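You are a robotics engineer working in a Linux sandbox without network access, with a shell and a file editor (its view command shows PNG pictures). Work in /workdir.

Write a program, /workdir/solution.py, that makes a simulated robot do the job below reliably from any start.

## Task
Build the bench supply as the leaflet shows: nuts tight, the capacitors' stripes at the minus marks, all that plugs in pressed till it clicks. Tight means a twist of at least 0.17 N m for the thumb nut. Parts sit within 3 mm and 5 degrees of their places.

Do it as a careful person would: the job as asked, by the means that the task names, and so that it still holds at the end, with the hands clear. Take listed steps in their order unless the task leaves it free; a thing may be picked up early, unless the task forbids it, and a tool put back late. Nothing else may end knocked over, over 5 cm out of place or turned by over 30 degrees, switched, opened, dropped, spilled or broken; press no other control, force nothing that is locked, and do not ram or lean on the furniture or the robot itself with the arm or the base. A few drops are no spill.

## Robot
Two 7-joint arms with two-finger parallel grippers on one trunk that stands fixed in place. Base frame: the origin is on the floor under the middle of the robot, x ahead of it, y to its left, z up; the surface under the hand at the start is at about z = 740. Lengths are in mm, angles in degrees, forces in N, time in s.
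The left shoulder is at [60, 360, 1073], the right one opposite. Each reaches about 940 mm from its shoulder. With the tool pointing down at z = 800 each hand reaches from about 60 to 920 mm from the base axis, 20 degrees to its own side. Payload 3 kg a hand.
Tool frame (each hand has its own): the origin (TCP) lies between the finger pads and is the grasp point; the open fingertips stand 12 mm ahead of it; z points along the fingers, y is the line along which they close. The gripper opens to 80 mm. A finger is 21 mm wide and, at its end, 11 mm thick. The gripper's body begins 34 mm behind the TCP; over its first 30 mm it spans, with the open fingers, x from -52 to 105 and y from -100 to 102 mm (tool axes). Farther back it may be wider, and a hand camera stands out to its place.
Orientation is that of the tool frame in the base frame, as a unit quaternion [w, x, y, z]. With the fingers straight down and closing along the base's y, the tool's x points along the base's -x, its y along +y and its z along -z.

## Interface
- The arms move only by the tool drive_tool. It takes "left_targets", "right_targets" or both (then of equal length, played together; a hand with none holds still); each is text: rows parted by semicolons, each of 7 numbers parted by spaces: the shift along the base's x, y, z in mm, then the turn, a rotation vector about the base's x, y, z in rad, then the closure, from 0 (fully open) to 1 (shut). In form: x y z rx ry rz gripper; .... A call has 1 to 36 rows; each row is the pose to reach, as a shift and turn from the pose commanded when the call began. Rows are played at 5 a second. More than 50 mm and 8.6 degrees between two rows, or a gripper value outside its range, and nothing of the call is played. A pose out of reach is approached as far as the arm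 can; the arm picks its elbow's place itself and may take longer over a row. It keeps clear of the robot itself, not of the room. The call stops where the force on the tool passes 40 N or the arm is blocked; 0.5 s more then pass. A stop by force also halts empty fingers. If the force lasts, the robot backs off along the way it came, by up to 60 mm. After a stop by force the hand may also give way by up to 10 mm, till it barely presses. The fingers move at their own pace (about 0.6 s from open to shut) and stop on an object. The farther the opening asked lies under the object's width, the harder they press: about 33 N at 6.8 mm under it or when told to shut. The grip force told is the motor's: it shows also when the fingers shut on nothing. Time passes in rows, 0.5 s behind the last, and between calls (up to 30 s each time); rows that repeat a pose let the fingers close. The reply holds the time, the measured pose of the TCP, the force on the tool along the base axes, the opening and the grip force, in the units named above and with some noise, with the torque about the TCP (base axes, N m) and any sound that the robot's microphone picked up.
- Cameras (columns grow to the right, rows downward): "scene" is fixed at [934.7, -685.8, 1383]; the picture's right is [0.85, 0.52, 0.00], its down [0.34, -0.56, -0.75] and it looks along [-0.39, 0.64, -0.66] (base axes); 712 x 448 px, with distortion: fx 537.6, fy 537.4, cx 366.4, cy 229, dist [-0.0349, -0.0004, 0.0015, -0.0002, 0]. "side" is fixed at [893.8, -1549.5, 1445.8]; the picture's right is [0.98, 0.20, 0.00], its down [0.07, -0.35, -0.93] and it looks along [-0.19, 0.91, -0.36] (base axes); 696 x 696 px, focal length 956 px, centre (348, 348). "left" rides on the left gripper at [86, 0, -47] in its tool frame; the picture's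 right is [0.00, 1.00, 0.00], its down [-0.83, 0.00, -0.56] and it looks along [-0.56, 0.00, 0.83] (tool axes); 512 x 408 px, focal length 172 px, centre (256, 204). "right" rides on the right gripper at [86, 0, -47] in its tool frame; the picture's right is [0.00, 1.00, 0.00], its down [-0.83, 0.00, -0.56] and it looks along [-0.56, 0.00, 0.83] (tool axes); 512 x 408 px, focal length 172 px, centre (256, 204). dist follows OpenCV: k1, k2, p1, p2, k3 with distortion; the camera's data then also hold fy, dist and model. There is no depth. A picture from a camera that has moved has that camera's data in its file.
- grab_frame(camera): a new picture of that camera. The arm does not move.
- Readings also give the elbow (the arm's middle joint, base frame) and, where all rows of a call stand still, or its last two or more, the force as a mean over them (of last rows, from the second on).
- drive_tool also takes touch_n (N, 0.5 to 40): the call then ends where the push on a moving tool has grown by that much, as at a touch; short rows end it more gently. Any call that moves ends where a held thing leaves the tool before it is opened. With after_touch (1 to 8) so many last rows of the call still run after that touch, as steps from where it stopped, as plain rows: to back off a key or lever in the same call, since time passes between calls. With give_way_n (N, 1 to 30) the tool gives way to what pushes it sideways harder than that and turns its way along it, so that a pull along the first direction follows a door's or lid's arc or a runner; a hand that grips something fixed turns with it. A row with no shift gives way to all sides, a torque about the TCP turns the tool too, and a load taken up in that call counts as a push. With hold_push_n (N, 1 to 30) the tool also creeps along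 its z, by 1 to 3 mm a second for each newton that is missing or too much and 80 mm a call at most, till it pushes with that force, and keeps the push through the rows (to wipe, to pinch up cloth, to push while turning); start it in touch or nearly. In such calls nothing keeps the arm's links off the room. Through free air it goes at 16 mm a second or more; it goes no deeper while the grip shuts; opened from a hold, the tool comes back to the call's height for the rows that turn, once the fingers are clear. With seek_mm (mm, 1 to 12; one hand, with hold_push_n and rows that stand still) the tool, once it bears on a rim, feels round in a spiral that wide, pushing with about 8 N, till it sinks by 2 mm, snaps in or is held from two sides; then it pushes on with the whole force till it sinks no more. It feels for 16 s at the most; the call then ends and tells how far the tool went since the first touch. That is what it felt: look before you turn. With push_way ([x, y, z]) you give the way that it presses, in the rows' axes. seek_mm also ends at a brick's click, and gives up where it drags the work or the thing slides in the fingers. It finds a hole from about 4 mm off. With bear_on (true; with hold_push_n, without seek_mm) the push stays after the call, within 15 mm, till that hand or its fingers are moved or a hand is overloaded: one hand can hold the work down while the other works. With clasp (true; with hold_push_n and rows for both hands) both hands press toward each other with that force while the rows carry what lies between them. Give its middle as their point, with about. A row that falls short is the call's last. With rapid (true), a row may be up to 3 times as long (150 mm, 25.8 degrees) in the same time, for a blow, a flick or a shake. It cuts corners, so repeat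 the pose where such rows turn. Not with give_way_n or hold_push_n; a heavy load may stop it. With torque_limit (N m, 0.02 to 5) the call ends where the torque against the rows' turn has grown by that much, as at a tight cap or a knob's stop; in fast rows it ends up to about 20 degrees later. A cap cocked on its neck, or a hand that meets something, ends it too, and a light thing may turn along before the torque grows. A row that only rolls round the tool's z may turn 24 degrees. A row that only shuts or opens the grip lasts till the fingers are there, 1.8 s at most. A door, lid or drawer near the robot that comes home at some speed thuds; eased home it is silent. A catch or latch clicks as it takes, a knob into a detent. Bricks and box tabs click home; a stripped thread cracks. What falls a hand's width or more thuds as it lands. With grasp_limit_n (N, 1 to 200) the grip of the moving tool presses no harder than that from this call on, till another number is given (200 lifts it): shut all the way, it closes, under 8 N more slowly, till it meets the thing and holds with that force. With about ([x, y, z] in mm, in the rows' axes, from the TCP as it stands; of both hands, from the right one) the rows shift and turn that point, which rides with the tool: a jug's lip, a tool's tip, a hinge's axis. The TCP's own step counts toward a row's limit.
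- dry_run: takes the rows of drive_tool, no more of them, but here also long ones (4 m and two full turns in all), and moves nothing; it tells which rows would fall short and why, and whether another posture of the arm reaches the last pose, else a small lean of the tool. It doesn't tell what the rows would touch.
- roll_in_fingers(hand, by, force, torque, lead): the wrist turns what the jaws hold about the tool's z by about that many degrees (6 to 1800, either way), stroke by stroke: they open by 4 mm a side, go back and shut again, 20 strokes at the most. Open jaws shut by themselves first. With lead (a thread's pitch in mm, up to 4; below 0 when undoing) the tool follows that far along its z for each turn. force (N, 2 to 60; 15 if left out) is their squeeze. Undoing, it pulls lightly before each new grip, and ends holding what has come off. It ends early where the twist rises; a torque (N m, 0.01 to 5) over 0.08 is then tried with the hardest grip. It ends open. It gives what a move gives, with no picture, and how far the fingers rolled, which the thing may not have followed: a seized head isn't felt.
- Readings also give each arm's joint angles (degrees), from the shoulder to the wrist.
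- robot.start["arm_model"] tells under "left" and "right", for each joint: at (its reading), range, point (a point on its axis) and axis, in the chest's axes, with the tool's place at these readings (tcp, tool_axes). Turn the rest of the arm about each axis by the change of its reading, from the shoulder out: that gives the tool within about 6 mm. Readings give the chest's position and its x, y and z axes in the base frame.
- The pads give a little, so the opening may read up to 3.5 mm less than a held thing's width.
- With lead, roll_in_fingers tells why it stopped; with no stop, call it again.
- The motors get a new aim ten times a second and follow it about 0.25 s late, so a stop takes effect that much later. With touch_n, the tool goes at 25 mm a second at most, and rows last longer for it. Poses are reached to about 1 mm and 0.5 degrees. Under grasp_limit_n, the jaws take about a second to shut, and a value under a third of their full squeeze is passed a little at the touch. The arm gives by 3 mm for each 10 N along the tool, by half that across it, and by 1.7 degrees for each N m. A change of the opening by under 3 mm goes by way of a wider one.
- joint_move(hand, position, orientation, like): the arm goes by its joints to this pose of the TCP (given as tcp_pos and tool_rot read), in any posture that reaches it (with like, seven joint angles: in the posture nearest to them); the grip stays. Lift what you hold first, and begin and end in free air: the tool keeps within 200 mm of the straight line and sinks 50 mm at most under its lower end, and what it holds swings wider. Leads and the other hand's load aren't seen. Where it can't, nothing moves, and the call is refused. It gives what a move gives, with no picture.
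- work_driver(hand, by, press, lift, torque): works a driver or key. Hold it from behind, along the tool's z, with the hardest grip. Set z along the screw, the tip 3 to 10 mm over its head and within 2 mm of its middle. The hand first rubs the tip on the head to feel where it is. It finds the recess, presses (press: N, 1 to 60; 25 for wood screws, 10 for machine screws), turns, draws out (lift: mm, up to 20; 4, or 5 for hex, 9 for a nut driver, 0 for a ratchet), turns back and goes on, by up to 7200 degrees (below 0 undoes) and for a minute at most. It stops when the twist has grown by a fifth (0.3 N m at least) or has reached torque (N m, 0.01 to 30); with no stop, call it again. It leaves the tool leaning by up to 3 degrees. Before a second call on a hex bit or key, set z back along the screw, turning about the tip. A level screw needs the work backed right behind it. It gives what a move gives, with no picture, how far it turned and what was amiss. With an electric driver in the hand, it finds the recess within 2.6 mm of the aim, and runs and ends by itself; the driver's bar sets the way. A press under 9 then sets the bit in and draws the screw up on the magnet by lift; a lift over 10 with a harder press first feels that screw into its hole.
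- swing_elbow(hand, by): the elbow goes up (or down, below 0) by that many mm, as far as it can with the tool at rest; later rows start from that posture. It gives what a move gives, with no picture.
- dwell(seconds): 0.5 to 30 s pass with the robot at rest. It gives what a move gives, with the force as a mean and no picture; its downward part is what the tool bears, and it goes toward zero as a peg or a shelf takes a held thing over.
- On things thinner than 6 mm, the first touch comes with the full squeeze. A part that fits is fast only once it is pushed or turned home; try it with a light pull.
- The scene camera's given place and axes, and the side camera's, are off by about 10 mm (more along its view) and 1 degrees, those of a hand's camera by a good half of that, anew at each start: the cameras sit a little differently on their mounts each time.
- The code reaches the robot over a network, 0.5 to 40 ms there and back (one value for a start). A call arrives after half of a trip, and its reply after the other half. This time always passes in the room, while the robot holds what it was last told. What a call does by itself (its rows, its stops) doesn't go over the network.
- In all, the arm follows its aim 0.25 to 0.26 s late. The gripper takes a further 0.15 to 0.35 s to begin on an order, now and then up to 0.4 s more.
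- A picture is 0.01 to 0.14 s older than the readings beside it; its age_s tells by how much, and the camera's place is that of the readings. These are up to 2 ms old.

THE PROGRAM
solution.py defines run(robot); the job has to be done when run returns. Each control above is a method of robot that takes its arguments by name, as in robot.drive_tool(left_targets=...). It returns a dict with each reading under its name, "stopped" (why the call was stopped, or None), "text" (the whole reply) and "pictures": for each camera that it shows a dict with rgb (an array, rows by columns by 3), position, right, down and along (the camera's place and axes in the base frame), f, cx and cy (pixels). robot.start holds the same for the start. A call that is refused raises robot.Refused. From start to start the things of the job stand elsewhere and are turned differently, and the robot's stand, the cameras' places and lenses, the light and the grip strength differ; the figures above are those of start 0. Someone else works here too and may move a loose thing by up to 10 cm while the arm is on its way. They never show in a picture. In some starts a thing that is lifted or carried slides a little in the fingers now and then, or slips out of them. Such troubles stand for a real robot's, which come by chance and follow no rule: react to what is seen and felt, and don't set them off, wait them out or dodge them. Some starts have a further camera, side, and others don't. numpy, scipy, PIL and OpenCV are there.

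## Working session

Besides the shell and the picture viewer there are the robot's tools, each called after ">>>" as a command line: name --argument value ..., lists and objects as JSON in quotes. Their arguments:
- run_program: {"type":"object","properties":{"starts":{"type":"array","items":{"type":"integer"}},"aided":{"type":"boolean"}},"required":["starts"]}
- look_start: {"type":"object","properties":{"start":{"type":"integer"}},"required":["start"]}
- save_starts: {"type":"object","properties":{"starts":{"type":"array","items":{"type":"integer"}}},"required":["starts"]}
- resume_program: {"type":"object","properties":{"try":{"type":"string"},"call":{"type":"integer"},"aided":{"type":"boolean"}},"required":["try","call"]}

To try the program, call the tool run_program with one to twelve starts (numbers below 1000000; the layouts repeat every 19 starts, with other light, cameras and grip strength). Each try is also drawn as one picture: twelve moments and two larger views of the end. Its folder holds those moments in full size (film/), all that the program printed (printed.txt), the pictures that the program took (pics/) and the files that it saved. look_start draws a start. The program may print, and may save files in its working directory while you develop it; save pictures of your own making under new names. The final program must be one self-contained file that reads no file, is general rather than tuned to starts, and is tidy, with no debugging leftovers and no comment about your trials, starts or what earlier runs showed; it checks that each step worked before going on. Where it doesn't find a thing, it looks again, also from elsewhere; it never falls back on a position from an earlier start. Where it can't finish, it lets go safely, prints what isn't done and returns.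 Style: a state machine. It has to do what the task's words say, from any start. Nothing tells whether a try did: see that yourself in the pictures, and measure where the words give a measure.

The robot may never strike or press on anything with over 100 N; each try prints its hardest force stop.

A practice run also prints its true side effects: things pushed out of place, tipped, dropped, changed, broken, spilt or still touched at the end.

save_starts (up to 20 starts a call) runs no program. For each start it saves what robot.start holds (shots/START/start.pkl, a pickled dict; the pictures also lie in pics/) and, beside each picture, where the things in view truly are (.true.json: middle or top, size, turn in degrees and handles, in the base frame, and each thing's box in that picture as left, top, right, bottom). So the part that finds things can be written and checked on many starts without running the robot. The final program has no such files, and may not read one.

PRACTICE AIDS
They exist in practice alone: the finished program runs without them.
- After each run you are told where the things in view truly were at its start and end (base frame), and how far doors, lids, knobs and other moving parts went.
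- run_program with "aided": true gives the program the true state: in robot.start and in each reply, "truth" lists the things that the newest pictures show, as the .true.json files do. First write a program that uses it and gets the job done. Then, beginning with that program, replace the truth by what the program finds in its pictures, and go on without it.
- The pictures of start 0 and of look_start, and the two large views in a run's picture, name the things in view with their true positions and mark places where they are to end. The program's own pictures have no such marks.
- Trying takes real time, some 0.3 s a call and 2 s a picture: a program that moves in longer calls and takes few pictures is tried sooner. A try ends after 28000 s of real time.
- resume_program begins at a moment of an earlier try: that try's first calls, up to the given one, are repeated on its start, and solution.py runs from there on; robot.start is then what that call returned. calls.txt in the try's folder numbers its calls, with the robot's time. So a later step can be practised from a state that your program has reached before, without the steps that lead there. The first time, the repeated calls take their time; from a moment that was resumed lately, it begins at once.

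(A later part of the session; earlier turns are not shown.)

```bash
cd /workdir; cat src/i_job.py
```

```text
# ---------------------------------------------------------------- the job

# Where each hand's camera looks from, in the chassis's frame: x, y, z, yaw from that frame's y, and lean.
VIEWPOINTS = {
    "right": ((190, 60, 190, -90, 0), (200, 90, 200, -50, 10), (230, -80, 250, 0, 0), (250, -210, 170, 0, 0),
              (170, -70, 210, 0, 25), (50, 20, 220, 0, -15), (100, -40, 190, 60, 0), (200, 130, 200, 140, -15),
              (310, 100, 210, 140, -25)),
    "left": ((-230, -120, 250, 0, 0), (-255, -130, 170, 0, 0), (-145, -72, 190, 0, 25), (-5, -60, 190, 0, 0),
             (-60, 90, 220, 0, -20), (-195, 50, 170, 0, 0), (-275, 30, 190, -60, 0), (-145, 10, 190, -90, 0),
             (-145, 110, 190, -130, 0))}
MOST_TROUBLES = 3
TIGHT = 0.25
# How far above its seat a part may still be when it has gone in.
SEATED = {Fixing.STACK: 1.5, Fixing.SCREW: 8, Fixing.PLUG: 4, Fixing.CLIP: 6}


class State(Enum):
    SURVEY = "survey"
    CHOOSE = "choose"
    SEARCH = "search"
    PICK = "pick"
    CARRY = "carry"
    INSERT = "insert"
    FASTEN = "fasten"
    RELEASE = "release"
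    PRESS = "press"
    CHECK = "check"
    RECOVER = "recover"
    GIVE_UP = "give_up"
    FINISH = "finish"
    DONE = "done"


class Job:
    """The state machine. Each state is a method that returns the next state or raises Trouble."""

    def __init__(self, robot):
        self.robot, self.sounds = robot, []
        self.arms = [Arm(robot, side, self.sounds) for side in ("right", "left")]
        self.todo, self.blocked, self.plugged = leaflet_steps(), [], []
        self.bench = self.plan = self.held = None

    @property
    def arm(self):
        """The arm in use; the other one waits at its home."""
        return self.arms[0]

    def run(self):
        state = State.SURVEY
        while state is not State.DONE:
            try:
                state = getattr(self, state.value)()
            except (Trouble, self.robot.Refused) as trouble:
                print(f"{state.value}: {trouble}")
                state = {State.GIVE_UP: State.FINISH, State.FINISH: State.DONE}.get(state, State.RECOVER)

    # -------- states

    def survey(self):
        """Finds the chassis, then looks all round it with each hand, which also calibrates the cameras."""
        glimpses = [arm.view(self.robot.start) for arm in self.arms]
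        for arm in self.arms:
            arm.glide(arm.home)
        pose = find_chassis(glimpses)
        if pose is None:
            pose = find_chassis(self.overviews())
        if pose is None:
            raise Trouble("the chassis is not to be seen")
        bench = Bench(Thing(CHASSIS, pose))
        views, points = [], []
        for arm in self.arms:
            self.use(arm)
            own = [self.look_from(bench.chassis.pose, *viewpoint) for viewpoint in VIEWPOINTS[arm.side]]
            points.append(self.calibrate(own, bench.chassis))
            views += own
        bench.chassis.pose = fit(CHASSIS, bench.chassis.pose, views)[0]
        bench.leaflet = find_leaflet(np.vstack(points), bench.chassis.pose[:3, 3])
        bench.take_stock(views, SURE)
        self.bench = bench
        return State.CHOOSE

    def choose(self):
        """Plans the next step. A part that is awkward to bring in one go is first put on a free spot."""
        self.plan = None
        if not self.todo:
            return State.FINISH
        step, bench = self.todo[0], self.bench
        if not bench.loose(step.kind):
            return State.SEARCH
        self.plan = self.best_plan([step])
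        if step.kind.stands and (self.plan is None or self.plan.score < 0.4) and step.kind is not RING:
            spots = bench.free_spots(bench.loose(step.kind)[0])[:2]
            rests = [Step(step.number, step.kind, CHASSIS, inverse(bench.chassis.pose) @ shift(*spot), 0, Fixing.REST)
                     for spot in spots]
            detour = None if step.rested else self.best_plan(rests)
            if detour and (self.plan is None or self.plan.end.ease < 0.5 or detour.score > self.plan.score + 0.2):
                self.plan = detour
        if self.plan is None:
            raise Trouble(f"there is no way to take the {step.kind.name}")
        return State.PICK

    def search(self):
        """Looks over the bench again for what has been moved or lost."""
        kind, bench, views = self.todo[0].kind, self.bench, []
        for arm in list(self.arms):
            self.use(arm)
            views += [self.look_from(bench.chassis.pose, *viewpoint) for viewpoint in VIEWPOINTS[arm.side]]
            bench.review(views)
            if bench.loose(kind):
                return State.CHOOSE
        raise Trouble(f"the {kind.name} is not to be found")

    def pick(self):
        """Looks at the part from close by, takes it and lifts it."""
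        plan, thing = self.plan, self.plan.thing
        self.use(plan.arm)
        arm = self.arm
        arm.closure = closure_for(plan.pick.opening)
        self.travel(raised(plan.approach, 45))
        pose, sureness = judge(thing.kind, thing.pose, [arm.look()], self.bench.others(thing))
        if sureness < 0.3:
            self.bench.things.remove(thing)
            raise Trouble(f"the {thing.kind.name} is no longer where it was")
        thing.pose = pose
        if not all(arm.glide(raised(plan.approach, height), stride=stride, touch_n=5)
                   for height, stride in ((4, 8), (0, 3))):
            self.blocked.append(plan.approach)
            raise Trouble(f"something is in the way to the {thing.kind.name}")
        arm.set_opening(0, grasp_limit_n=200)
        if not self.grips():
            raise Trouble(f"the fingers did not get the {thing.kind.name}")
        x, _, z = (inverse(arm.pose) @ thing.pose @ plan.grasp)[:3, 3]
        self.held = shift(x, 0, z) @ inverse(plan.grasp)
        if abs(pose[2, 3] - TABLE) < 1:
            self.bench.cleared.append(pose[:3, 3])
        if not arm.glide(raised(arm.pose, 8 - thing.kind.skin[:, 2].min()), stride=5):
            raise Trouble(f"the {thing.kind.name} did not come up")
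        return State.CARRY

    def carry(self):
        """Brings the part over its seat and looks at both."""
        step = self.plan.step
        self.travel(raised(self.goal(), step.entry + 25))
        view = self.arm.look()
        self.check_hold(view)
        if step.fixing is not Fixing.REST:
            self.check_base(view)
        return State.INSERT

    def insert(self):
        """Lowers the part into its seat, feeling for the way in where it lands on a rim."""
        arm, step = self.arm, self.plan.step
        for height, stride in ((8, 6), (4, 2), (1.5, 2)):
            arm.glide(raised(self.goal(), step.entry + height), stride=stride, touch_n=4)
        clicks, floor = self.clicks(), 3 if step.fixing is Fixing.CLIP else -4
        arm.glide(raised(self.goal(), floor), stride=2, touch_n=4)
        if step.fixing is Fixing.REST:
            return State.RELEASE

        def seated():
            return (self.height() < SEATED[step.fixing]
                    and (step.fixing is not Fixing.PLUG or self.clicks() > clicks))

        for force in (8, 13, 19):
            if not seated():
                arm.press(force, self.height() - floor + (force / 2 if floor < 0 else 0))
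            if not seated() and self.height() > step.entry - 3:
                arm.seek()
                if not seated() and self.height() > step.entry - 3:
                    break
        if not (seated() and self.grips()):
            raise Trouble(f"the {step.kind.name} did not go in")
        return State.FASTEN if step.fixing is Fixing.SCREW else State.RELEASE

    def fasten(self):
        """Spins the nut down with a light grip, stroke by stroke, then tightens it with a hard one."""
        arm, seat = self.arm, self.base().pose @ self.plan.step.seat
        height, snug = max(self.height(), 0), False
        seat[:2, 3] = (arm.pose @ self.held)[:2, 3]
        self.held = None
        for _ in range(20):
            start = shift(*seat[:3, 3] + (height + 23) * UP) @ pointing_down(0)
            start = start @ turn("z", -arm.easy_yaw(start) - 140)
            arm.set_opening(33)
            if not arm.drive(arm.line(arm.pose, start, turning=22), rapid=True):
                raise Trouble("the hand cannot turn round the nut")
            arm.set_opening(0, grasp_limit_n=200 if snug else 12)
            if not self.grips():
                raise Trouble("the nut is not on its stud")
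            angles = np.arange(2, 61, 2) if snug else np.arange(22, 287, 22)
            arm.drive([arm.pose @ shift(z=a / 360) @ turn("z", a) for a in angles], torque_limit=TIGHT if snug else 0.1)
            resisted = "torque grew" in arm.text
            if snug and resisted:
                return State.RELEASE
            height, snug = max(height - angles[-1] / 360, 0), resisted
        raise Trouble("the nut does not get tight")

    def release(self):
        """Lets go and draws the hand up."""
        arm, plan = self.arm, self.plan
        resting = plan.step.fixing is Fixing.REST
        plan.thing.pose = arm.pose @ self.held if resting else self.base().pose @ plan.seat
        self.held = None
        arm.set_opening(plan.end.opening)
        arm.glide(raised(arm.pose, 10), stride=5)
        arm.glide(raised(arm.pose, 30))
        if plan.step.fixing in (Fixing.PLUG, Fixing.CLIP):
            self.plugged.append(plan.thing)
        return State.PRESS if self.clicks() < len(self.plugged) else State.CHECK

    def press(self):
        """Pushes on what is plugged in, the latest first, till every catch has been heard to take."""
        for thing in self.plugged[::-1]:
            found = fingertip_on(self.bench, self.arms, thing)
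            if found:
                self.use(found[0])
                arm, tool = found
                arm.closure = 1.0
                self.travel(raised(tool, 20))
                arm.glide(raised(tool, 6), stride=5, touch_n=4)
                for force in (4, 9, 15):
                    if self.clicks() < len(self.plugged):
                        arm.press(force, arm.pose[2, 3] - tool[2, 3] + 2 + force / 2)
                arm.glide(raised(arm.pose, 30), stride=10)
            if self.clicks() >= len(self.plugged):
                return State.CHECK
        raise Trouble("a catch has not clicked")

    def check(self):
        """Looks whether the part sits where it should."""
        step, thing, bench = self.plan.step, self.plan.thing, self.bench
        view = self.arm.look()
        if step.fixing is Fixing.REST:
            thing.pose = placed(*thing.pose[:2, 3], TABLE, yaw_of(thing.pose))
            self.todo[0].rested = True
            return State.CHOOSE
        pose, sureness = judge(thing.kind, thing.pose, [view], bench.others(thing))
        thing.base = self.base()
        self.todo.remove(step)
        return State.CHOOSE

    def recover(self):
        """Backs off after trouble, and goes on with the part still in hand or else from a new look."""
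        self.todo[0].troubles += 1
        if self.todo[0].troubles > MOST_TROUBLES:
            return State.GIVE_UP
        if self.bench is None:
            return State.SURVEY
        arm = self.arm
        if self.held is not None and self.grips():
            arm.glide(raised(arm.pose, max(self.plan.step.entry + 5 - self.height(), 2)), stride=4)
            return State.CARRY
        if self.held is not None:
            self.bench.things.remove(self.plan.thing)
        self.held = None
        if self.plan:
            arm.set_opening(self.plan.pick.opening)
        arm.glide(raised(arm.pose, 40), stride=10)
        return State.SEARCH

    def give_up(self):
        """Puts down what the hand holds."""
        if self.held is not None and self.grips():
            arm, thing = self.arm, self.plan.thing
            spot = self.bench.free_spots(thing)[0]
            goal = placed(*spot, yaw_of(arm.pose @ self.held)) @ inverse(self.held)
            self.travel(raised(goal, 50))
            arm.glide(raised(goal, -5), stride=3, touch_n=4)
            self.held = None
            arm.set_opening(self.plan.end.opening)
        return State.FINISH

    def finish(self):
        """Tells what is not done, and takes the hand away."""
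        for step in self.todo:
            print(f"not done: step {step.number}, the {step.kind.name} that {step.fixing.value}")
        self.travel(self.arm.home)
        return State.DONE

    # -------- moving

    def use(self, arm):
        """Only one arm is over the bench at a time."""
        if arm is not self.arm:
            self.travel(self.arm.home)
            self.arms = self.arms[::-1]

    def travel(self, goal):
        """Goes up, across and down to the goal, as low as is clear of everything."""
        arm, goals = self.arm, [goal]
        if self.bench:
            load, thing = np.vstack([finger.skin(100.0) for finger in fingers(round(arm.opening))[:2]]), None
            if self.held is not None:
                thing = self.plan.thing
                load = np.vstack([load, carry(self.held, thing.kind.skin)])
            obstacles = self.bench.obstacles(thing)
            for height in TABLE + np.arange(60, 300, 12):
                start, end = (raised(pose, max(height - pose[2, 3], 0)) for pose in (arm.pose, goal))
                if all(self.bench.passes(arm, pose, load, obstacles) for pose in [start] + arm.line(start, end)):
                    break
            goals = [pose for pose, near in ((start, arm.pose), (end, goal)) if distance(pose, near) > 1] + goals
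        if not arm.glide(*goals):
            raise Trouble("the arm was stopped on its way")

    def best_plan(self, steps):
        """The best plan for one of these steps that the arm can really follow."""
        for thorough in (False, True):
            found = [plan for step in steps for thing in self.bench.loose(step.kind)
                     for plan in plans(self.bench, self.arms, thing, step, thorough)
                     if not any(distance(plan.approach, pose) < 6 and angle(plan.approach, pose) < 12
                                for pose in self.blocked)]
            tried = []
            for plan in sorted(found, key=lambda plan: -plan.score):
                end = self.bench.all(plan.step.base)[0].pose @ plan.seat @ plan.grasp
                if len(tried) > 15 or any(angle(plan.approach, a) < 5 and angle(end, b) < 60 for a, b in tried):
                    continue
                tried.append((plan.approach, end))
                over, above = raised(plan.approach, 90), raised(end, 90)
                self.use(plan.arm)
                if plan.arm.reaches([over, plan.approach, over, above, end]):
                    return plan
        return None

    # -------- looking and feeling

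    def look_from(self, frame, x, y, z, yaw, lean):
        """A picture with the camera at this place in the frame, facing yaw from the frame's y."""
        self.arm.closure = 0.0
        tool = frame @ shift(x, y, z) @ pointing_down(90 + yaw, lean) @ shift(*-CAMERA)
        if distance(tool, self.arm.pose) > 0 and self.arm.pose[2, 3] < TABLE + 100:
            self.arm.glide(raised(self.arm.pose, TABLE + 120 - self.arm.pose[2, 3]))
        self.arm.glide(tool)
        return self.arm.look()

    def overviews(self):
        """Pictures from high above the bench, one after the other."""
        for y, yaw in itertools.product((0, -200, 200), (-45, -90)):
            yield self.look_from(shift(z=TABLE), 450, y, 330, yaw, 0)

    def calibrate(self, views, chassis):
        """Learns the mount and the colour cast of the camera in use; returns the points found on the way."""
        arm = self.arm
        for view in views:
            view.remount(np.eye(4))
            view.bench_colour = np.zeros(3)
        mount, points = calibrate(views)
        for view in views:
            view.remount(mount)
        chassis.pose = fit(CHASSIS, chassis.pose, views, reaches=(8, 6, 4, 3, 2))[0]
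        arm.mount = mount @ refine_mount(views, chassis)
        for view in views:
            view.remount(arm.mount)
        around = np.vstack([rectangle((300 + gap, 190 + gap), 0)[:, :3] for gap in (0, 20, 40)])
        arm.bench_colour = np.median(colour_of(carry(chassis.pose, around), views, [chassis])[0], axis=0)
        for view in views:
            view.bench_colour = arm.bench_colour
        return points

    def base(self):
        return self.bench.all(self.plan.step.base)[0]

    def goal(self):
        """The tool's pose at which the part in hand sits in its seat."""
        return self.base().pose @ self.plan.seat @ inverse(self.held)

    def height(self):
        """How far the part in hand is above its seat."""
        return (self.arm.pose @ self.held)[2, 3] - (self.base().pose @ self.plan.seat)[2, 3]

    def clicks(self):
        """How many catches have taken and not let go again."""
        return self.sounds.count("snap") - self.sounds.count("pop")

    def grips(self):
        return self.arm.closure == 1 and -4 < self.arm.opening - self.plan.grip.width < 3

    def check_hold(self, view):
        """Sees how the part lies in the fingers."""
        arm, thing = self.arm, self.plan.thing
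        if not self.grips():
            raise Trouble(f"the {thing.kind.name} is no longer in the fingers")
        others, believed = self.bench.others(thing), arm.pose @ self.held
        fits = [fit(thing.kind, raised(believed, -slide), [view], others, (0.3, 0.3, 2, 0, 0, 0), reaches=(3, 2, 1.5))
                for slide in (0, 3, 6)]
        pose = max(fits, key=lambda entry: entry[1])[0]
        thing.pose = raised(believed, pose[2, 3] - believed[2, 3]) if distance(pose, believed) > 1.5 else believed
        self.held = inverse(arm.pose) @ thing.pose

    def check_base(self, view):
        """Sees where the chassis stands now, and the board or panel on it if the part is to go there."""
        bench, base = self.bench, self.base()
        pose, share = fit(CHASSIS, bench.chassis.pose, [view], bench.others(bench.chassis))
        if share < 0.35:
            raise Trouble("the chassis is no longer where it was")
        bench.move(bench.chassis, pose)
        if base is not bench.chassis:
            bench.move(base, fit(base.kind, base.pose, [view], bench.others(base), (1, 1, 0, 0, 0, 0.6))[0])


def run(robot):
    Job(robot).run()
```

```bash
cd /workdir; cat dev/hook.py dev/trace.py dev/mk.py dev/mock.py dev/off.py dev/d3.py dev/e6.py dev/e7.py dev/lg.sh dev/lg2.sh
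```

```text
import pickle, time, os
def log(*a): print(*a,file=open('log.txt','a'))
def fmt(T): return '[%.1f %.1f %.1f | yaw %.1f tilt %.1f]'%(T[0,3],T[1,3],T[2,3]-TABLE,yaw_of(T if T[2,2]>0 else T@turn('y',180)),tilt_of(T if T[2,2]>0 else T@turn('y',180)))
import re
class Spy:
    def __init__(s,r): s.r=r;s.start=r.start;s.Refused=r.Refused;s.n=0;s.truth=r.start.get('truth')
    def __getattr__(s,k):
        f=getattr(s.r,k)
        def g(**kw):
            rep=f(**kw)
            if k!='dry_run': s.n+=1
            if rep.get('truth'): s.truth=rep['truth']
            if k=='grab_frame': return rep
            h=kw.get('hand') or ('left' if 'left_targets' in kw else 'right' if 'right_targets' in kw else None)
            o={a:b for a,b in kw.items() if not a.endswith('targets') and a!='hand'}
            ex=[l for l in rep['text'].split('\n') if not re.match(r'(time|left|right|chest)[ _:]',l)]
            rows=kw.get(f'{h}_targets','').split(';')
            if h and 'time' in rep:
                print(h,rep[h+'_tcp_pos'],rep[h+'_tool_rot'],rep[h+'_joint angles'],rep[h+'_elbow'],file=open('joints.txt','a'))
                p=rep[h+'_tcp_pos'];log('   #%d t=%.0f %s %s n=%d last=%s %s -> %.1f %.1f %.1f F%s M%s op %.1f g %.0f %s'%(s.n,rep['time'],k[:5],h[0],len(rows),[round(float(v),1) for v in rows[-1].split()[:3]],o or '',p[0],p[1],p[2]-TABLE,rep[h+'_wrist_force'],rep[h+'_moment'],rep[h+'_opening'],rep[h+'_grasp_force'],' / '.join(ex)))
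            else: log('   #%d'%s.n,k,o,rep['text'].replace('\n',' / ')[:400])
            return rep
        return g
_look=Arm.look;_cnt=[0]
def _look2(self):
    v=_look(self);_cnt[0]+=1;v.name='w%03d_%s'%(_cnt[0],self.side)
    pickle.dump(dict(rgb=v.rgb,told=v.told,tool=v.tool,opening=v.opening,pose=v.pose,f=v.focal,bench=v.bench_colour,truth=self.robot.truth if hasattr(self.robot,'n') else None),open(v.name+'.pkl','wb'));log('   look',v.name);return v
Arm.look=_look2
def overlay(v,things,name=None,others=(),k=4):
    px=np.vstack([edge_pixels(v,t.kind,t.pose,[o for o in list(things)+list(others) if o is not t])[1] for t in things])
    if not len(px): return
    lo=np.maximum(px.min(0)-14,0).astype(int);hi=(px.max(0)+14).astype(int);k=min(500/(hi-lo)[0],400/(hi-lo)[1])
    im=cv2.resize(v.rgb[lo[1]:hi[1],lo[0]:hi[0],::-1],None,fx=k,fy=k,interpolation=cv2.INTER_CUBIC)
    for a in px: cv2.circle(im,tuple(((a-lo+.5)*k-.5).round().astype(int).tolist()),1,(255,0,255),-1)
    im=im[::-1,::-1].copy()
    if name: cv2.putText(im,name,(3,14),0,.5,(0,255,255),1);cv2.imwrite('o_%s.png'%name,im)
    return im
def B(u,w,z): return np.array([(u+w)*.70711,(w-u)*.70711,z])
TR={'supply chassis':('CHASSIS',0),'ring transformer':('RING',0),'clamp disc':('DISC',0),'board spacer':('SPACER',0),'regulator board':('BOARD',12),'cooling fan':('FAN',0),'thumb nut':('NUT',0),'smoothing capacitor':('CAPACITOR',11),'square rectifier':('RECTIFIER',11),'cube relay':('RELAY',32),'fuse carrier':('FUSE',32),'heat sink':('SINK',32)}
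def from_truth(tr): return [Thing(globals()[TR[t['name']][0]],placed(*t['centre'][:2],TABLE+TR[t['name']][1],t['yaw'])) for t in tr if t['name'] in TR]
_depth=[0]
def _wrap_state(name):
    f=getattr(Job,name)
    def g(self,*a):
        t0=time.process_time();log('>>',name,self.todo[0].kind.name if self.todo else '')
        try: r=f(self,*a)
        except Exception as e: log('!! TROUBLE',name,repr(e));raise
        if name=='choose' and self.plan:
            p=self.plan;log('plan',p.thing.kind.name,p.step.fixing.name,p.arm.side,'score %.2f ease %.2f/%.2f tip %s w %s skew %s lean %s yaw %.0f->%.0f open %s/%s cpu %.0f'%(p.score,p.pick.ease,p.end.ease,p.grip.tip,p.grip.width,p.grip.skew,p.lean,p.pick.stance[3],p.end.stance[3],round(p.pick.opening),round(p.end.opening),time.process_time()-t0),fmt(p.thing.pose))
        if name in('survey','search'):
            log('stock',[(t.kind.name,fmt(t.pose)) for t in self.bench.things if t.base is None],'missing',[k.name for k in self.bench.missing()],'cpu %.0f'%(time.process_time()-t0),'call',self.robot.n)
        if name in('survey','search','check'):
            b=self.bench;pickle.dump(dict(key=self.robot.start['left_tcp_pos'],things=[(t.kind.name,t.pose,b.things.index(t.base) if t.base else None) for t in b.things],leaflet=b.leaflet,cleared=b.cleared,mounts={a.side:a.mount for a in self.arms},colours={a.side:a.bench_colour for a in self.arms},todo=len(self.todo),arm=self.arm.side,rested=bool(self.todo and self.todo[0].rested)),open('st_%03d.pkl'%self.robot.n,'wb'))
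        return r
    setattr(Job,name,g)
for _s in State:
    if _s is not State.DONE: _wrap_state(_s.value)
import sys
_fit=fit
def fit(kind,pose,views,others=(),freedom=None,axes=None,**k):
    p,q=_fit(kind,pose,views,others,freedom,axes,**k);who=sys._getframe(1).f_code.co_name
    if who.startswith('check'):
        A=axes if axes is not None else pose;d=(p[:3,3]-pose[:3,3])@A[:3,:3];r=np.degrees(twist(pose,p))@A[:3,:3]
        log('fit',who,kind.name,d.round(1),r.round(1),'%.2f'%q)
    return p,q
_judge=judge
def judge(kind,pose,views,others):
    p,q=_judge(kind,pose,views,others);who=sys._getframe(1).f_code.co_name
    if who in('pick','check'): log('judge',who,kind.name,(inverse(pose)@p)[:3,3].round(1),'%.1f'%wrap(yaw_of(p)-yaw_of(pose)),'%.2f'%q)
    return p,q
_drive=Arm.drive;_job=[None]
def _drive2(self,*a,**k):
    r=_drive(self,*a,**k);j=_job[0]
    if j and j.held is not None and j.plan and ('touch_n' in k or 'hold_push_n' in k):
        e=inverse(j.base().pose@j.plan.seat)@self.pose@j.held;log('      err',e[:3,3].round(1),np.degrees(twist(np.eye(4),e)).round(1))
    return r
Arm.drive=_drive2
def make_job(robot):
    j=_job[0]=Job(Spy(robot))
    near=[S for S in globals().get('STATES',[]) if np.linalg.norm(np.array(S['key'])-robot.start['left_tcp_pos'])<2 or robot.start['time']>1]
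    if near:
        S=near[0];K={v.name:v for v in globals().values() if isinstance(v,Kind)};T=[Thing(K[n],p) for n,p,_ in S['things']]
        for t,(_,_,i) in zip(T,S['things']): t.base=None if i is None else T[i]
        b=j.bench=Bench(T[0]);b.things=T;b.leaflet=S['leaflet'];b.cleared=S['cleared'];j.todo=j.todo[len(j.todo)-S['todo']:];j.todo[0].rested=S['rested']
        for a in j.arms: a.mount=S['mounts'][a.side];a.bench_colour=S['colours'][a.side]
        j.arms.sort(key=lambda a:a.side!=S['arm']);j.survey=lambda:State.CHOOSE
        if robot.start['time']<1:
            for a in j.arms: a.glide(a.home)
    return j
def run(robot):
    j=make_job(robot);j.run();log('END',len(j.todo),j.sounds)
import sys,glob,base64,zlib,pickle,re
s=''.join(open(f).read() for f in sorted(glob.glob('/workdir/src/*.py')))
S=[]
for a in sys.argv[1:]:
    if a.endswith('.pkl'):
        d=pickle.load(open(a,'rb'))
        if 'key' not in d: d['key']=pickle.load(open('/workdir/shots/%s/start.pkl'%re.search(r'start(\d+)',a)[1],'rb'))['left_tcp_pos']
        S.append(d)
    else: s+='\n'+open(f'/workdir/dev/{a}.py').read()
if S: s+='\nimport base64,zlib,pickle\nSTATES=pickle.loads(zlib.decompress(base64.b64decode(%r)))\n'%base64.b64encode(zlib.compress(pickle.dumps(S)))
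open('/workdir/solution.py','w').write(s.rstrip()+'\n')
# smoke test: kinematic fake robot, vision stubbed after a real survey replay
import os,sys
exec(open('/workdir/dev/off.py').read())
os.makedirs('/tmp/mock',exist_ok=True)
S=pickle.load(open(sys.argv[1],'rb'));st0=pickle.load(open('shots/1/start.pkl','rb'));os.chdir('/tmp/mock');open('log.txt','w')
_f=fit
def fit(kind,pose,views,*a,**k): _f(kind,pose,views,*a,**k);return pose,.9
_j=judge
def judge(kind,pose,views,others): _j(kind,pose,views,others);return pose,.9
class R:
    class Refused(Exception): pass
    start=st0
    def __init__(s): s.a={h:Arm(s,h,[]) for h in('left','right')};s.p={h:s.a[h].home for h in s.a};s.o={h:80 for h in s.a};s.t=0;s.n=0;s.start=dict(st0,**s.rep())
    def rep(s,text='',stopped=None):
        d=dict(text=text,stopped=stopped,time=s.t)
        for h,p in s.p.items():
            q=Rotation.from_matrix(p[:3,:3]).as_quat();d.update({h+'_tcp_pos':p[:3,3].tolist(),h+'_tool_rot':[q[3],*q[:3]],h+'_opening':s.o[h],h+'_wrist_force':[0,0,0],h+'_moment':[0,0,0],h+'_grasp_force':0,h+'_joint angles':[],h+'_elbow':[]})
        return d
    def dry_run(s,**k): return dict(text='every row is in reach')
    def grab_frame(s,camera): return dict(pictures=st0['pictures'],text='')
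    def drive_tool(s,**k):
        h='left' if 'left_targets' in k else 'right';rows=np.array([[float(v) for v in r.split()] for r in k[h+'_targets'].split(';')]);assert len(rows)<=36
        P=[s.p[h]]
        for r in rows: q=spin(r[3:6])@s.p[h];q[:3,3]=s.p[h][:3,3]+r[:3];P.append(q)
        for a,b in zip(P,P[1:]):
            roll=abs(twist(a,b)@a[:3,2])>.999*np.linalg.norm(twist(a,b))
            assert distance(a,b)<50*(3 if k.get('rapid') else 1) and angle(a,b)<(25.8 if k.get('rapid') else 24 if roll else 8.6),(distance(a,b),angle(a,b),k)
        s.p[h]=P[-1];s.t+=len(rows)*.2+.5;j=_job[0];c=rows[-1][6];s.o[h]=80*(1-c) if c<1 else j.plan.grip.width-1;text=''
        if k.get('touch_n',0)>6: text='heard: snap'
        if 'torque_limit' in k:
            s.n+=1
            if s.n%10 in(9,0): return s.rep('the torque grew by the amount asked','t')
        return s.rep(text)
exec(open('/workdir/dev/trace.py').read())
STATES=[dict(key=[350,400,1050],things=[(e[0],e[1],None) for e in S['things']],leaflet=S['leaflet'],cleared=[],mounts=S['mounts'],colours=S['colours'],todo=19,arm='left',rested=False)]
r=R();run(r);print('time',r.t,open('log.txt').read()[-200:])
import glob,sys,os,json
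sys.path.insert(0,'/workdir/dev')
for _f in sorted(glob.glob('/workdir/src/*.py')): exec(compile(open(_f).read(),_f,'exec'))
exec(open('/workdir/dev/hook.py').read())
from mont import mont
def loadview(f,mount=None):
    d=pickle.load(open(f,'rb'))
    if 'told' in d:
        T=d['told'];v=View(dict(rgb=d['rgb'],f=d['f'],cx=256,cy=204,position=T[:3,3],right=T[:3,0],down=T[:3,1],along=T[:3,2]),d['tool'],d['opening'],inverse(T)@d['pose'] if mount is None else mount,d.get('bench',np.zeros(3)))
    else:
        w,x,y,z=d['rot'];T=shift(*d['tcp']);T[:3,:3]=Rotation.from_quat([x,y,z,w]).as_matrix();v=View(d,T,d.get('opening') or 80,mount,np.zeros(3))
    v.name=os.path.basename(f)[:-4];return v
def oldviews(d):
    V={}
    for h in('left','right'):
        x=np.load(f'{d}/cal_{h}.npy');V[h]=[loadview(f,shift(*x[:3])@spin(x[3:])) for f in sorted(glob.glob(f'{d}/v*_{h}.pkl'))]
    return V
def W(run,n,mount=None): return loadview(glob.glob(f'/workdir/runs/{run}/w{n:03d}_*.pkl')[0],mount)
def show(run,ns,cols=3,k=1,crop=None):
    ims=[]
    for n in ns:
        v=W(run,n);im=v.rgb[::-1,::-1,::-1]
        if crop: im=im[crop[1]:crop[3],crop[0]:crop[2]]
        im=cv2.resize(im,None,fx=k,fy=k,interpolation=cv2.INTER_CUBIC);cv2.putText(im,v.name,(3,14),0,.5,(0,255,255),1);ims.append(im)
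    mont(ims,cols,'/workdir/dev/a.png')
KINDS={v.name:v for v in list(globals().values()) if isinstance(v,Kind)}
def ortho(V,F,half,z,step=1.0,things=()):
    A=Area(V,F,half,step);P=A.points(z).astype(np.float32);tot=0;ws=1e-9
    for v in V:
        px=v.project(P);w=(v.worth(P)*v.shows(px))**2;tot=tot+v.sample(px)*w[...,None]*np.exp(5-v.bench_colour[2])**(1 if v.bench_colour[2] else 0);ws=ws+w
    im=(tot/ws[...,None]).clip(0,255).astype(np.uint8)[...,::-1].copy()
    for t in things:
        for p in carry(inverse(F)@t.pose,t.kind.outline[:,:3]): cv2.circle(im,(int(round((p[0]+half[0])/step)),int(round((p[1]+half[1])/step))),0,(255,0,255),-1)
    return im[::-1].copy()
exec(open('/workdir/dev/off.py').read())
import time
class R:
    start=pickle.load(open('shots/1/start.pkl','rb'));Refused=KeyError
    def dry_run(**k): return dict(text='')
Job.use=lambda s,a:None
for f in sys.argv[1:]:
    S=pickle.load(open(f,'rb'));T=[Thing(KINDS[e[0]],e[1]) for e in S['things']]
    j=Job(R);b=j.bench=Bench(T[0]);b.things=T;b.leaflet=S['leaflet'];o=[];t0=time.time()
    for t in b.all(CAPACITOR): t.pose=placed(*t.pose[:3,3],-45)
    for a in j.arms: a.pose=a.home
    while j.todo:
        st=j.todo[0]
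        try: j.choose()
        except Trouble: o.append('%s NONE'%st.kind.name[:4]);t=b.loose(st.kind)[0];t.base=b.all(st.base)[0];t.pose=t.base.pose@st.seat;j.todo.pop(0);continue
        p=j.plan;t=p.thing;o.append('%s%s %s%.2f%s%s%s'%('REST-' if p.step is not st else '',st.kind.name[:4],p.arm.side[0],p.score,'/%d'%p.lean if p.lean else '','^%d'%p.grip.tip if p.grip.cost else '','s%d'%p.grip.skew if p.grip.skew else ''))
        if abs(t.pose[2,3]-TABLE)<1: b.cleared.append(t.pose[:3,3])
        t.pose=j.base().pose@p.seat;p.arm.pose=t.pose@p.grasp
        if p.step is st: t.base=j.base();j.todo.pop(0)
        else: st.rested=True
    print(f[6:-4],'%.0fs'%(time.time()-t0),'; '.join(o))
exec(open('/workdir/dev/off.py').read())
NM={globals()[v[0]].name:k for k,v in TR.items()}
def events(run):
    "yield (state, kindname, plan dict, view name, grip xyz)"
    st=None;plan=None;grip=None
    for l in open(f'runs/{run}/log.txt'):
        if l.startswith('>>'): st=l.split()[1]
        m=re.match(r'plan (.*) (STACK|SCREW|PLUG|CLIP|REST) (\w+) score.* tip (\S+) w (\S+) skew (\S+) lean (\S+) yaw.*\[(\S+) (\S+) (\S+) \| yaw (\S+)',l)
        if m: plan=dict(kind=m[1],fix=m[2],tip=float(m[4]),lean=float(m[7]),pose=placed(float(m[8]),float(m[9]),TABLE+float(m[10]),float(m[11])))
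        m=re.search(r'grasp_limit_n.: 200} -> (\S+) (\S+) (\S+)',l)
        if m and st=='pick': grip=np.array([float(m[1]),float(m[2]),TABLE+float(m[3])])
        m=re.match(r'   look (\S+)',l)
        if m and plan: yield st,plan,m[1],grip
if __name__=='__main__':
  for run in sys.argv[1:]:
    o=[]
    for st,plan,name,grip in events(run):
        if plan['kind'] not in NM or st not in('pick','carry'): continue
        d=pickle.load(open(f'runs/{run}/{name}.pkl','rb'));T=[t for t in d['truth'] if t['name']==NM[plan['kind']]]
        if not T: continue
        t=min(T,key=lambda t:np.linalg.norm(t['centre']-d['tool'][:3,3]))
        if st=='pick': before=(np.array(t['centre'])-0,d['tool']);continue
        a=(before[0]-grip)@before[1][:3,:3];b=carry(inverse(d['tool']),t['centre'])
        o.append('%s%s t%d'%(plan['kind'][:4],(b-a).round(1),t['tilt']))
    print(run,'; '.join(o))
exec(open('/workdir/dev/e6.py').read().split("if __name__")[0])
import collections
R=collections.defaultdict(list);ims=collections.defaultdict(list)
for run in sorted(os.path.basename(p) for p in glob.glob('runs/01[69]_*')):
    seen=set()
    for st,plan,name,grip in events(run):
        if st!='pick' or plan['pose'].tobytes() in seen: continue
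        seen.add(plan['pose'].tobytes());v=loadview(f'runs/{run}/{name}.pkl');K=KINDS[plan['kind']]
        p,q=_fit(K,plan['pose'],[v],reaches=(3,2,1.5));c,w=colour_of(carry(p,K.face[:,:3]),[v])
        if len(c): R[K.name].append([q,*c[0],likeness(K,p,[v],())])
        if len(ims[K.name])<int(sys.argv[1]) and run>'019':
            a=overlay(v,[Thing(K,p)]);ims[K.name].append(cv2.resize(a,(240,200)))
for k,r in R.items():
    r=np.array(r);print('%-13s n%2d'%(k,len(r)),'share',np.percentile(r[:,0],[0,50]).round(2),'col',np.median(r[:,1:4],0).round(2),'sd',r[:,1:4].std(0).round(2),'model',KINDS[k].colour,'like',np.percentile(r[:,4],[0,50]).round(2))
mont([i for k in sys.argv[2:] for i in ims[k]],5,'dev/a.png')
#!/bin/bash
# compact log view
sed -e 's/stopped in row \([0-9]*\) ([a-z]* hand): the force on the tool changed by as much as was asked; the commanded pose now lies on the row.s line, as far along as the tool got/TOUCH@\1/' -e 's/(the readings are from after the stop)//' -e 's/; the commanded pose is now the measured one//' -e "s/'//g" -e 's/stops so far[^/]*//' -e 's/, push_way: \[0, 0, -1\]//' -e 's/ M\[[^]]*\]//' -e 's/drive //' -e 's/last=//' -e 's/^ *//' "$@" | grep -v '^look' | awk '/^err/{printf " %s",$0;next}{printf "\n%s",$0}' | tr -s ' '
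#!/bin/bash
# very compact log: plans, fits, insert moves, troubles
/workdir/dev/lg.sh "$1" | awk '/^>> /{st=$2} /^plan|^!!|^judge|^END|^stock/{print;next} /^fit/{print;next} st=="insert"&&/^#/{print;next} /stopped|left the tool|heard|out of reach/&&st!="fasten"{print}' | sed -e 's/^#\([0-9]*\) t=[0-9]* [lr] n=[0-9]* \[[^]]*\]/#\1/' -e 's/ -> [-0-9.]* [-0-9.]* [-0-9.]* F/ F/' -e 's/ g [0-9]* / /' -e 's/{touch_n: /{t/' -e 's/hold_push_n: /p/' -e 's/fit check_//' -e 's/the [a-z]* tool went since the first touch://' -e 's/stopped in row [0-9]* ([a-z]* hand)://' -e 's/\[ /[/g' | cut -c1-${2:-170}
```

View /workdir/start0/pics/000_scene.png

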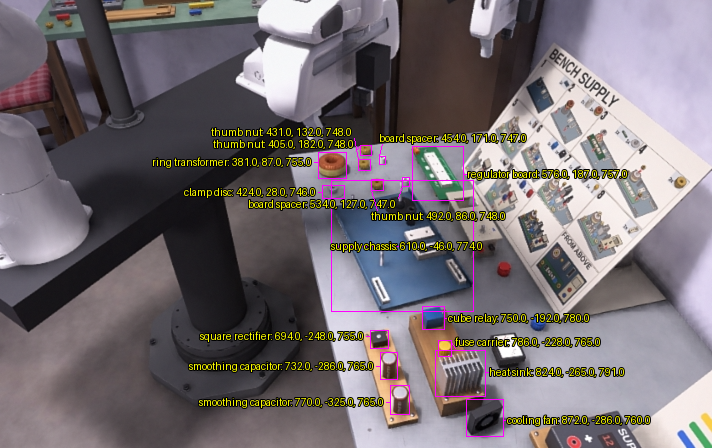

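```bash
cd /workdir; sed -i 's/_fit(/fit(/' dev/e7.py; OMP_NUM_THREADS=1 python3 dev/e7.py 5 spacer "thumb nut" capacitor rectifier "fuse carrier"; ls runs/019_start6 | head -5; ls runs/019_start6 | wc -l; du -sh runs
```

```text
spacer        n19 share [0.74 0.87] col [ 0.02 -0.04  0.18] sd [0.02 0.02 0.16] model (0.03, -0.07, 0.25) like [0.65 0.95]
transformer   n11 share [0.68 0.79] col [ 0.64 -0.49 -0.83] sd [0.02 0.04 0.22] model (0.55, -0.45, -0.3) like [0.19 0.59]
board         n 9 share [0.81 0.86] col [-0.66 -0.36 -0.49] sd [0.07 0.03 0.11] model (-0.62, -0.32, -1.0) like [0.42 0.63]
clamp disc    n10 share [0.16 0.86] col [ 0.02  0.06 -0.31] sd [0.01 0.06 0.22] model (0.03, -0.07, 0.25) like [0.21 0.37]
thumb nut     n32 share [0.24 0.85] col [ 0.23 -0.71 -0.77] sd [0.06 0.13 0.29] model (0.22, -0.78, -0.2) like [0.03 0.57]
capacitor     n14 share [0.64 0.73] col [ 0.03  0.06 -0.45] sd [0.01 0.01 0.24] model (0.02, 0.0, 0.1) like [0.14 0.53]
relay         n 7 share [0.72 0.8 ] col [-0.66  0.52 -0.96] sd [0.04 0.02 0.09] model (-0.69, 0.39, 0.05) like [0.09 0.15]
rectifier     n 9 share [0.56 0.82] col [ 0.06  0.1  -1.63] sd [0.02 0.03 0.13] model (-0.02, 0.09, -0.5) like [0.03 0.11]
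fuse carrier  n 7 share [0.78 0.9 ] col [ 0.27 -1.28 -0.52] sd [0.02 0.07 0.27] model (0.1, -0.88, 0.1) like [0.03 0.17]
heat sink     n 6 share [0.78 0.86] col [ 0.03  0.08 -0.42] sd [0.01 0.03 0.1 ] model (0.0, 0.0, 0.0) like [0.46 0.55]
fan           n 9 share [0.64 0.88] col [ 0.05  0.06 -1.35] sd [0.02 0.04 0.27] model (0.0, 0.12, -1.0) like [0.44 0.64]
panel         n 6 share [0.7  0.76] col [ 0.04 -0.11  0.57] sd [0.01 0.01 0.19] model (0.04, -0.15, 0.1) like [0.57 0.67]
meter         n 8 share [0.78 0.86] col [ 0.05 -0.06  0.03] sd [0.01 0.02 0.12] model (0.03, -0.07, 0.25) like [0.7  0.92]
red knob      n 3 share [0.64 0.71] col [ 0.94  0.02 -1.01] sd [0.27 0.05 0.26] model (1.2, 0.0, -0.55) like [0.13 0.56]
blue knob     n 2 share [0.53 0.73] col [-0.33  0.5  -0.94] sd [0.2  0.15 0.34] model (-0.5, 0.6, -0.45) like [0.29 0.3 ]
calls.txt
film
film.png
joints.txt
log.txt
100
2.3G	runs
```

View /workdir/dev/a.png

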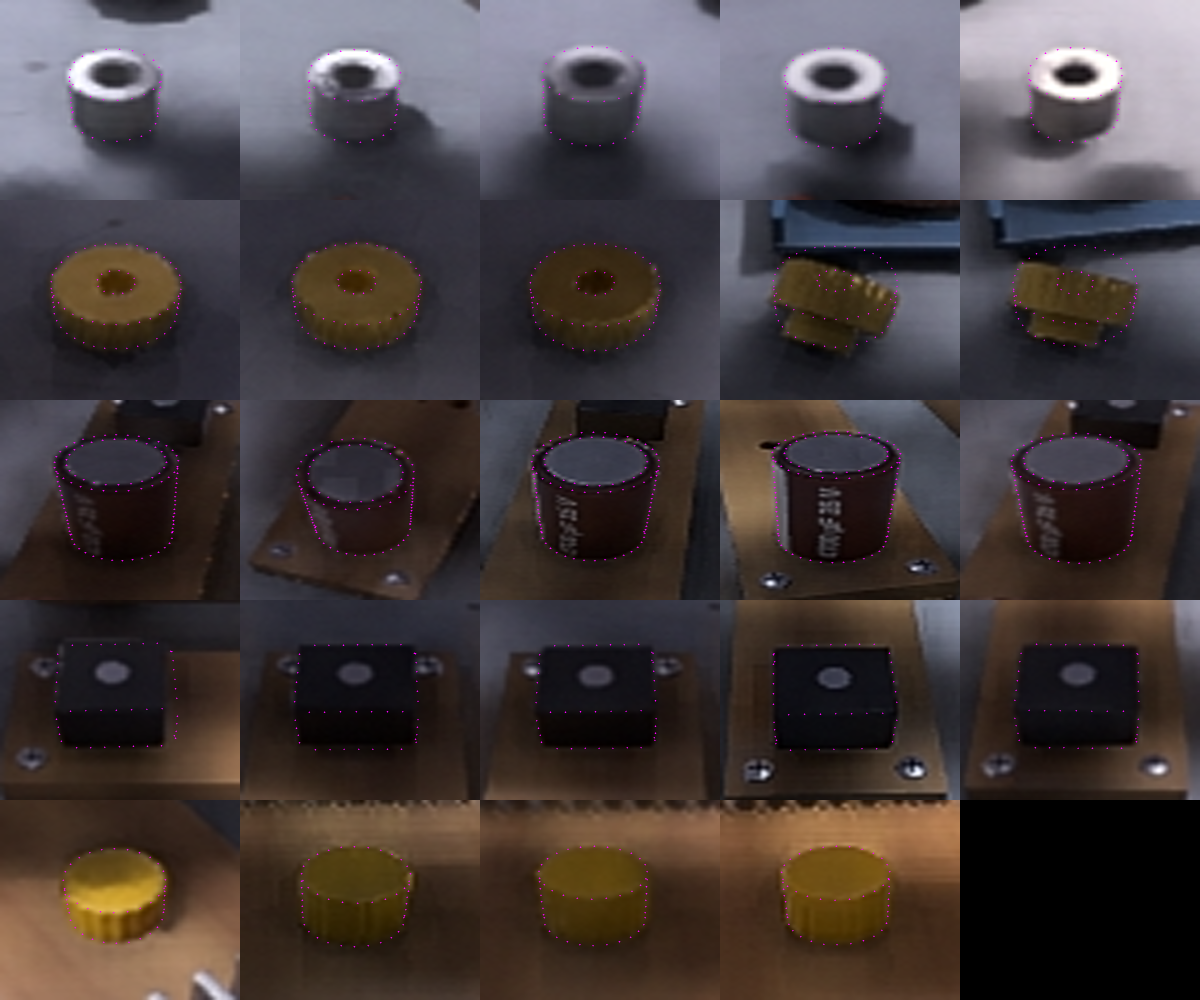

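```bash
cd /workdir; cat dev/x21.py; for s in 6 9 11 12 14; do echo == $s; dev/lg.sh runs/020_start$s/log.txt | awk '/^>> /{st=$2; k=$3} (st=="press"||st=="insert"||st=="release")&&/touch_n|heard|hold_push/{print st,k,$0}' | sed -e 's/ t=[0-9]*//' -e 's/ -> [-0-9.]* [-0-9.]* / z/' | cut -c1-190 | tail -n +3 | head -22; done
```

```text
def run(robot):
    j=make_job(robot);steps=leaflet_steps();rng=np.random.default_rng(int(abs(robot.start['left_tcp_pos'][0]*10)))
    j.todo=[s for s in steps if s.kind in(PANEL,METER,RED_KNOB,BLUE_KNOB)]
    j.choose();j.pick();j.carry();arm=j.arm
    def err():
        e=inverse(j.base().pose@j.plan.seat)@arm.pose@j.held;return '%s %s'%(e[:3,3].round(2),np.degrees(twist(np.eye(4),e)).round(1))
    def at(dx,dy,z,yaw=0): return j.base().pose@j.plan.seat@placed(dx,dy,z,yaw)@inverse(j.held)
    for h,s in((16,6),(12,2),(9.5,2)): arm.glide(at(0,0,h),stride=s,touch_n=4)
    arm.glide(at(0,0,3),stride=2,touch_n=4)
    if j.height()>5: arm.seek();log('T first seek',err(),j.sounds)
    for i in range(22):
        dx,dy=rng.uniform(-1,1,2)*(2.5,2);yaw=rng.uniform(-1,1)*(i%3==2)
        n=len(j.sounds)
        arm.glide(raised(arm.pose,(4.5,7)[i%2]-j.height()),stride=1.5)
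        up=j.sounds[n:];n=len(j.sounds);hu=j.height()
        arm.glide(at(dx,dy,3,yaw),stride=1.5);o='T %d up %.1f %s aim %.1f %.1f F%s'%(i,hu,up,dx,dy,arm.force)
        for f in(4,9,15):
            arm.press(f,j.height()+2+f/2)
            if j.sounds[n:]: break
        o+=' f%d %s %s F%s'%(f,j.sounds[n:],err(),arm.force)
        if not j.sounds[n:]:
            arm.drive([arm.pose]*2,hold_push_n=8,push_way=DOWN,seek_mm=2);o+=' SEEK %s %s'%(j.sounds[n:],err())
        log(o)
        if not j.grips(): return
    j.sounds[:]=['snap']*j.clicks()
    st=j.release()
    for k in range(30):
        if st in(State.FINISH,State.RECOVER): break
        try: st=getattr(j,st.value)()
        except Trouble: break
    log('END',j.sounds)
== 6
press panel #136 r n=7 [0.0, 0.0, -6.9] {touch_n: 9} z64.3 F[0.1, -0.2, 0.5] op 0.4 g 22 TOUCH@6
press panel #137 r n=9 [0.0, 0.0, -9.8] {touch_n: 15} z64.3 F[1.5, -0.2, 1.8] op 0.4 g 23 TOUCH@8
== 9
press panel #152 r n=7 [0.0, 0.0, -6.7] {touch_n: 9} z64.0 F[-1.0, 0.4, 3.8] op 0.0 g 18 TOUCH@7
press panel #153 r n=9 [0.0, 0.0, -9.5] {touch_n: 15} z63.3 F[0.6, -1.6, 16.0] op 0.0 g 17 
== 11
== 12
press panel #150 r n=7 [0.0, 0.0, -6.6] {touch_n: 9} z64.2 F[-0.4, -0.2, 0.3] op 0.0 g 27 TOUCH@6
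press panel #151 r n=9 [0.0, 0.0, -9.7] {touch_n: 15} z63.6 F[-1.4, -1.3, 1.3] op 0.0 g 26 TOUCH@9
== 14
```

```bash
cd /workdir; for s in 6 9 12; do echo == $s; dev/lg.sh runs/020_start$s/log.txt | grep -E '^T ' | cut -c1-150 | head -24 | awk 'NR<=24{print}' | sed -e 's/ F\[[^]]*\]//' | cut -c1-130 | head -9;  dev/lg.sh runs/020_start$s/log.txt | awk '/^plan meter/{go=1} go' | grep -E 'touch_n|heard|^>> (press|rele)|^!!' | sed -e 's/ t=[0-9]*//' -e 's/ -> [-0-9.]* [-0-9.]* / z/' | cut -c1-150 | sed -n 5,17p; done
```

```text
== 6
T 0 up 4.4 [] aim 0.0 1.8 f15 [] [0.21 1.41 0.18] [-0.4 -0. 0.1] F[-0.5 -0.4 0.9] SEEK [snap] [-0.19 -1.56 -0.57] [ 0.5 -0.2 -0.1]
T 1 up 4.2 [] aim -0.5 -0.5 f4 [pop] [-0.04 0.15 1.26] [-0.4 0.4 0. ] F[-0.8 -0.6 0.9]
T 2 up 3.6 [] aim 1.5 -0.2 f4 [snap] [ 0.21 -0.18 0.62] [-0.5 0.3 0.3] F[ 1.4 0.3 -2.9]
T 3 up 8.3 [pop] aim 0.1 -1.6 f4 [snap] [ 0.6 -0.94 0.42] [-0.3 0.1 0.2] F[ 4.6 0. -2.7]
T 4 up 5.1 [pop] aim -1.5 -1.2 f15 [] [-0.68 -1.25 -0.25] [-0. 0.1 -0.2] F[-0.6 -1.4 -0.1] SEEK [] [-0.45 -1.26 -1.49] [ 0.6 -0.1 
T 5 up 1.1 [] aim 0.0 -0.3 f15 [] [-1.32 -1.63 -0.71] [-0.2 0.4 -1. ] F[-0.3 -0.1 1.5] SEEK [] [-2.29 -6.28 -1.43] [ 0.4 -0.1 -0.9
T 6 up -0.1 [] aim 1.3 0.7 f15 [] [-1.59 -0.6 -0.71] [-0.4 0.6 -0.3] F[-0.6 -0.3 0.1] SEEK [] [ 1.1 -0.42 -2.18] [-0. 0.4 1.8]
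T 7 up 2.0 [] aim 1.7 -0.9 f15 [] [ 0.46 -1.09 -2.13] [ 0.4 -0.1 0.3] F[-2.5 2.9 -0.3] SEEK [] [-2.88 -5.01 -3.64] [ 0.9 -0.6 -2.5
T 8 up -1.3 [] aim -2.2 -1.3 f15 [] [-1.99 -4.88 -1.68] [-0.7 -0.2 -0.6] F[-0.5 -1.6 -0.1] SEEK [snap] [-3.12 -8.16 -2.55] [-0. 0.
== 9
T 0 up 4.3 [] aim -1.7 -0.8 f9 [snap] [ 0.07 0.3 -0.38] [ 0.6 -0.1 0. ] F[ 3.1 -0.6 -0.4]
T 1 up 8.7 [pop] aim -2.2 0.6 f15 [] [-0.93 1.23 -0.71] [ 0.3 -0.1 -0.1] F[ 0.5 -1.4 1.6] SEEK [] [-0.73 1.56 -3.17] [ 0.4 -0.2 -0
T 2 up 1.6 [] aim -1.1 1.0 f15 [] [-0.38 1.98 -2.81] [-0.3 0. 0.4] F[-4.2 -4.5 16.3] SEEK [] [-2.5 1. -3.16] [ 0.4 0. -0.1]
T 3 up 1.4 [] aim -1.2 -1.7 f15 [] [-2.29 -1.68 -2.57] [-0.1 0.2 -0.1] F[ 2.1 -2.2 12. ] SEEK [] [-1.54 -2.71 -3.42] [0.4 0.2 0. ]
T 4 up -0.1 [] aim 1.8 0.1 f15 [] [-0.28 -0.11 -2.28] [-0.1 -0. 0. ] F[-2.4 1.6 1.2] SEEK [] [-0.16 -1.34 -2.78] [-0.1 -0.3 0.6]
T 5 up 2.0 [] aim 0.8 -0.6 f15 [] [-1.07 2.11 -3.92] [ 0.5 0.2 -0.5] F[-1. -1.5 14.4] SEEK [] [ 1.36 2.24 -3.79] [0.1 0.3 1.6]
T 6 up -3.2 [] aim 1.0 -0.1 f15 [] [ 1.3 3.1 -4.11] [ 0.3 -0.1 0.2] F[-4.6 3.6 9.6] SEEK [] [-0.66 4.39 -4.81] [ 0.3 -0.1 -0.7]
T 7 up 2.2 [] aim 2.4 -0.1 f15 [] [ 0.66 3.65 -4.26] [ 0.3 -0. 0.2] F[-4.5 3.2 14.3] SEEK [] [ 1.64 2.83 -4.32] [ 0.4 -0.1 1. ]
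T 8 up -3.1 [] aim 2.0 -1.9 f15 [] [ 2.87 -0.05 4.03] [-0.2 -0.1 0. ] F[ 0.6 -0.1 0. ] SEEK [] [ 2.78 -3.74 -4.14] [ 0. -0.1 -0.1]
== 12
T first seek [-0.25 0.24 -0.17] [ 0.3 -0. 0.1] [snap]
T 0 up 1.7 [] aim -2.4 -1.0 f4 [pop] [-0.97 -0.5 2.01] [-0.2 0.2 0. ] F[ 0.7 -1. 0.1]
T 1 up 6.4 [] aim 0.9 0.6 f9 [snap] [-0.34 -0.21 -0.13] [0. 0.5 0. ] F[-0.4 -0.8 0.4]
T 2 up 5.1 [pop] aim 0.1 -0.1 f15 [] [-0.09 0.28 -0.64] [ 0.4 0.2 -0.4] F[1.3 2.1 0.2] SEEK [] [ 0.49 -1.12 -1.15] [ 0.5 -1.3 0.7]
T 3 up 2.7 [] aim -2.2 -0.3 f15 [] [-0.63 -0.53 -0.63] [-0.2 -0.2 -0.1] F[-0.9 -0.6 1. ] SEEK [] [-2.43 -2.06 -1.54] [ 0.2 -0.8 -2
T 4 up -0.9 [] aim -1.1 -1.5 f15 [] [-3.09 -2.04 -1.01] [ 0. 0.3 -0.6] F[ 2.8 -1.7 0.4] SEEK [] [-4. -2.98 -2.41] [ 0.2 -0.2 -1.3]
T 5 up 2.1 [] aim -1.1 -0.0 f15 [] [-3.26 -0.7 -1.89] [-0.3 0.4 0. ] F[ 0.1 -0.4 0.5] SEEK [] [-2.71 -1.19 -2.66] [ 0.2 -0.1 0.2]
T 6 up -1.2 [] aim 1.3 0.3 f15 [] [-1.85 -0.34 -2.02] [-0.5 0.4 0.4] F[-2.6 1. 0.1] SEEK [] [-3.19 -3.12 -2.99] [ 0.5 0.1 -0.5]
T 7 up 6.7 [] aim -1.3 1.1 f15 [] [0.03 1.73 4.84] [ 0.2 -0.1 0.2] F[-0.4 -0.8 1.3] SEEK [] [ 1.46 3.33 -2.69] [-0.1 -0. -0.4]
```

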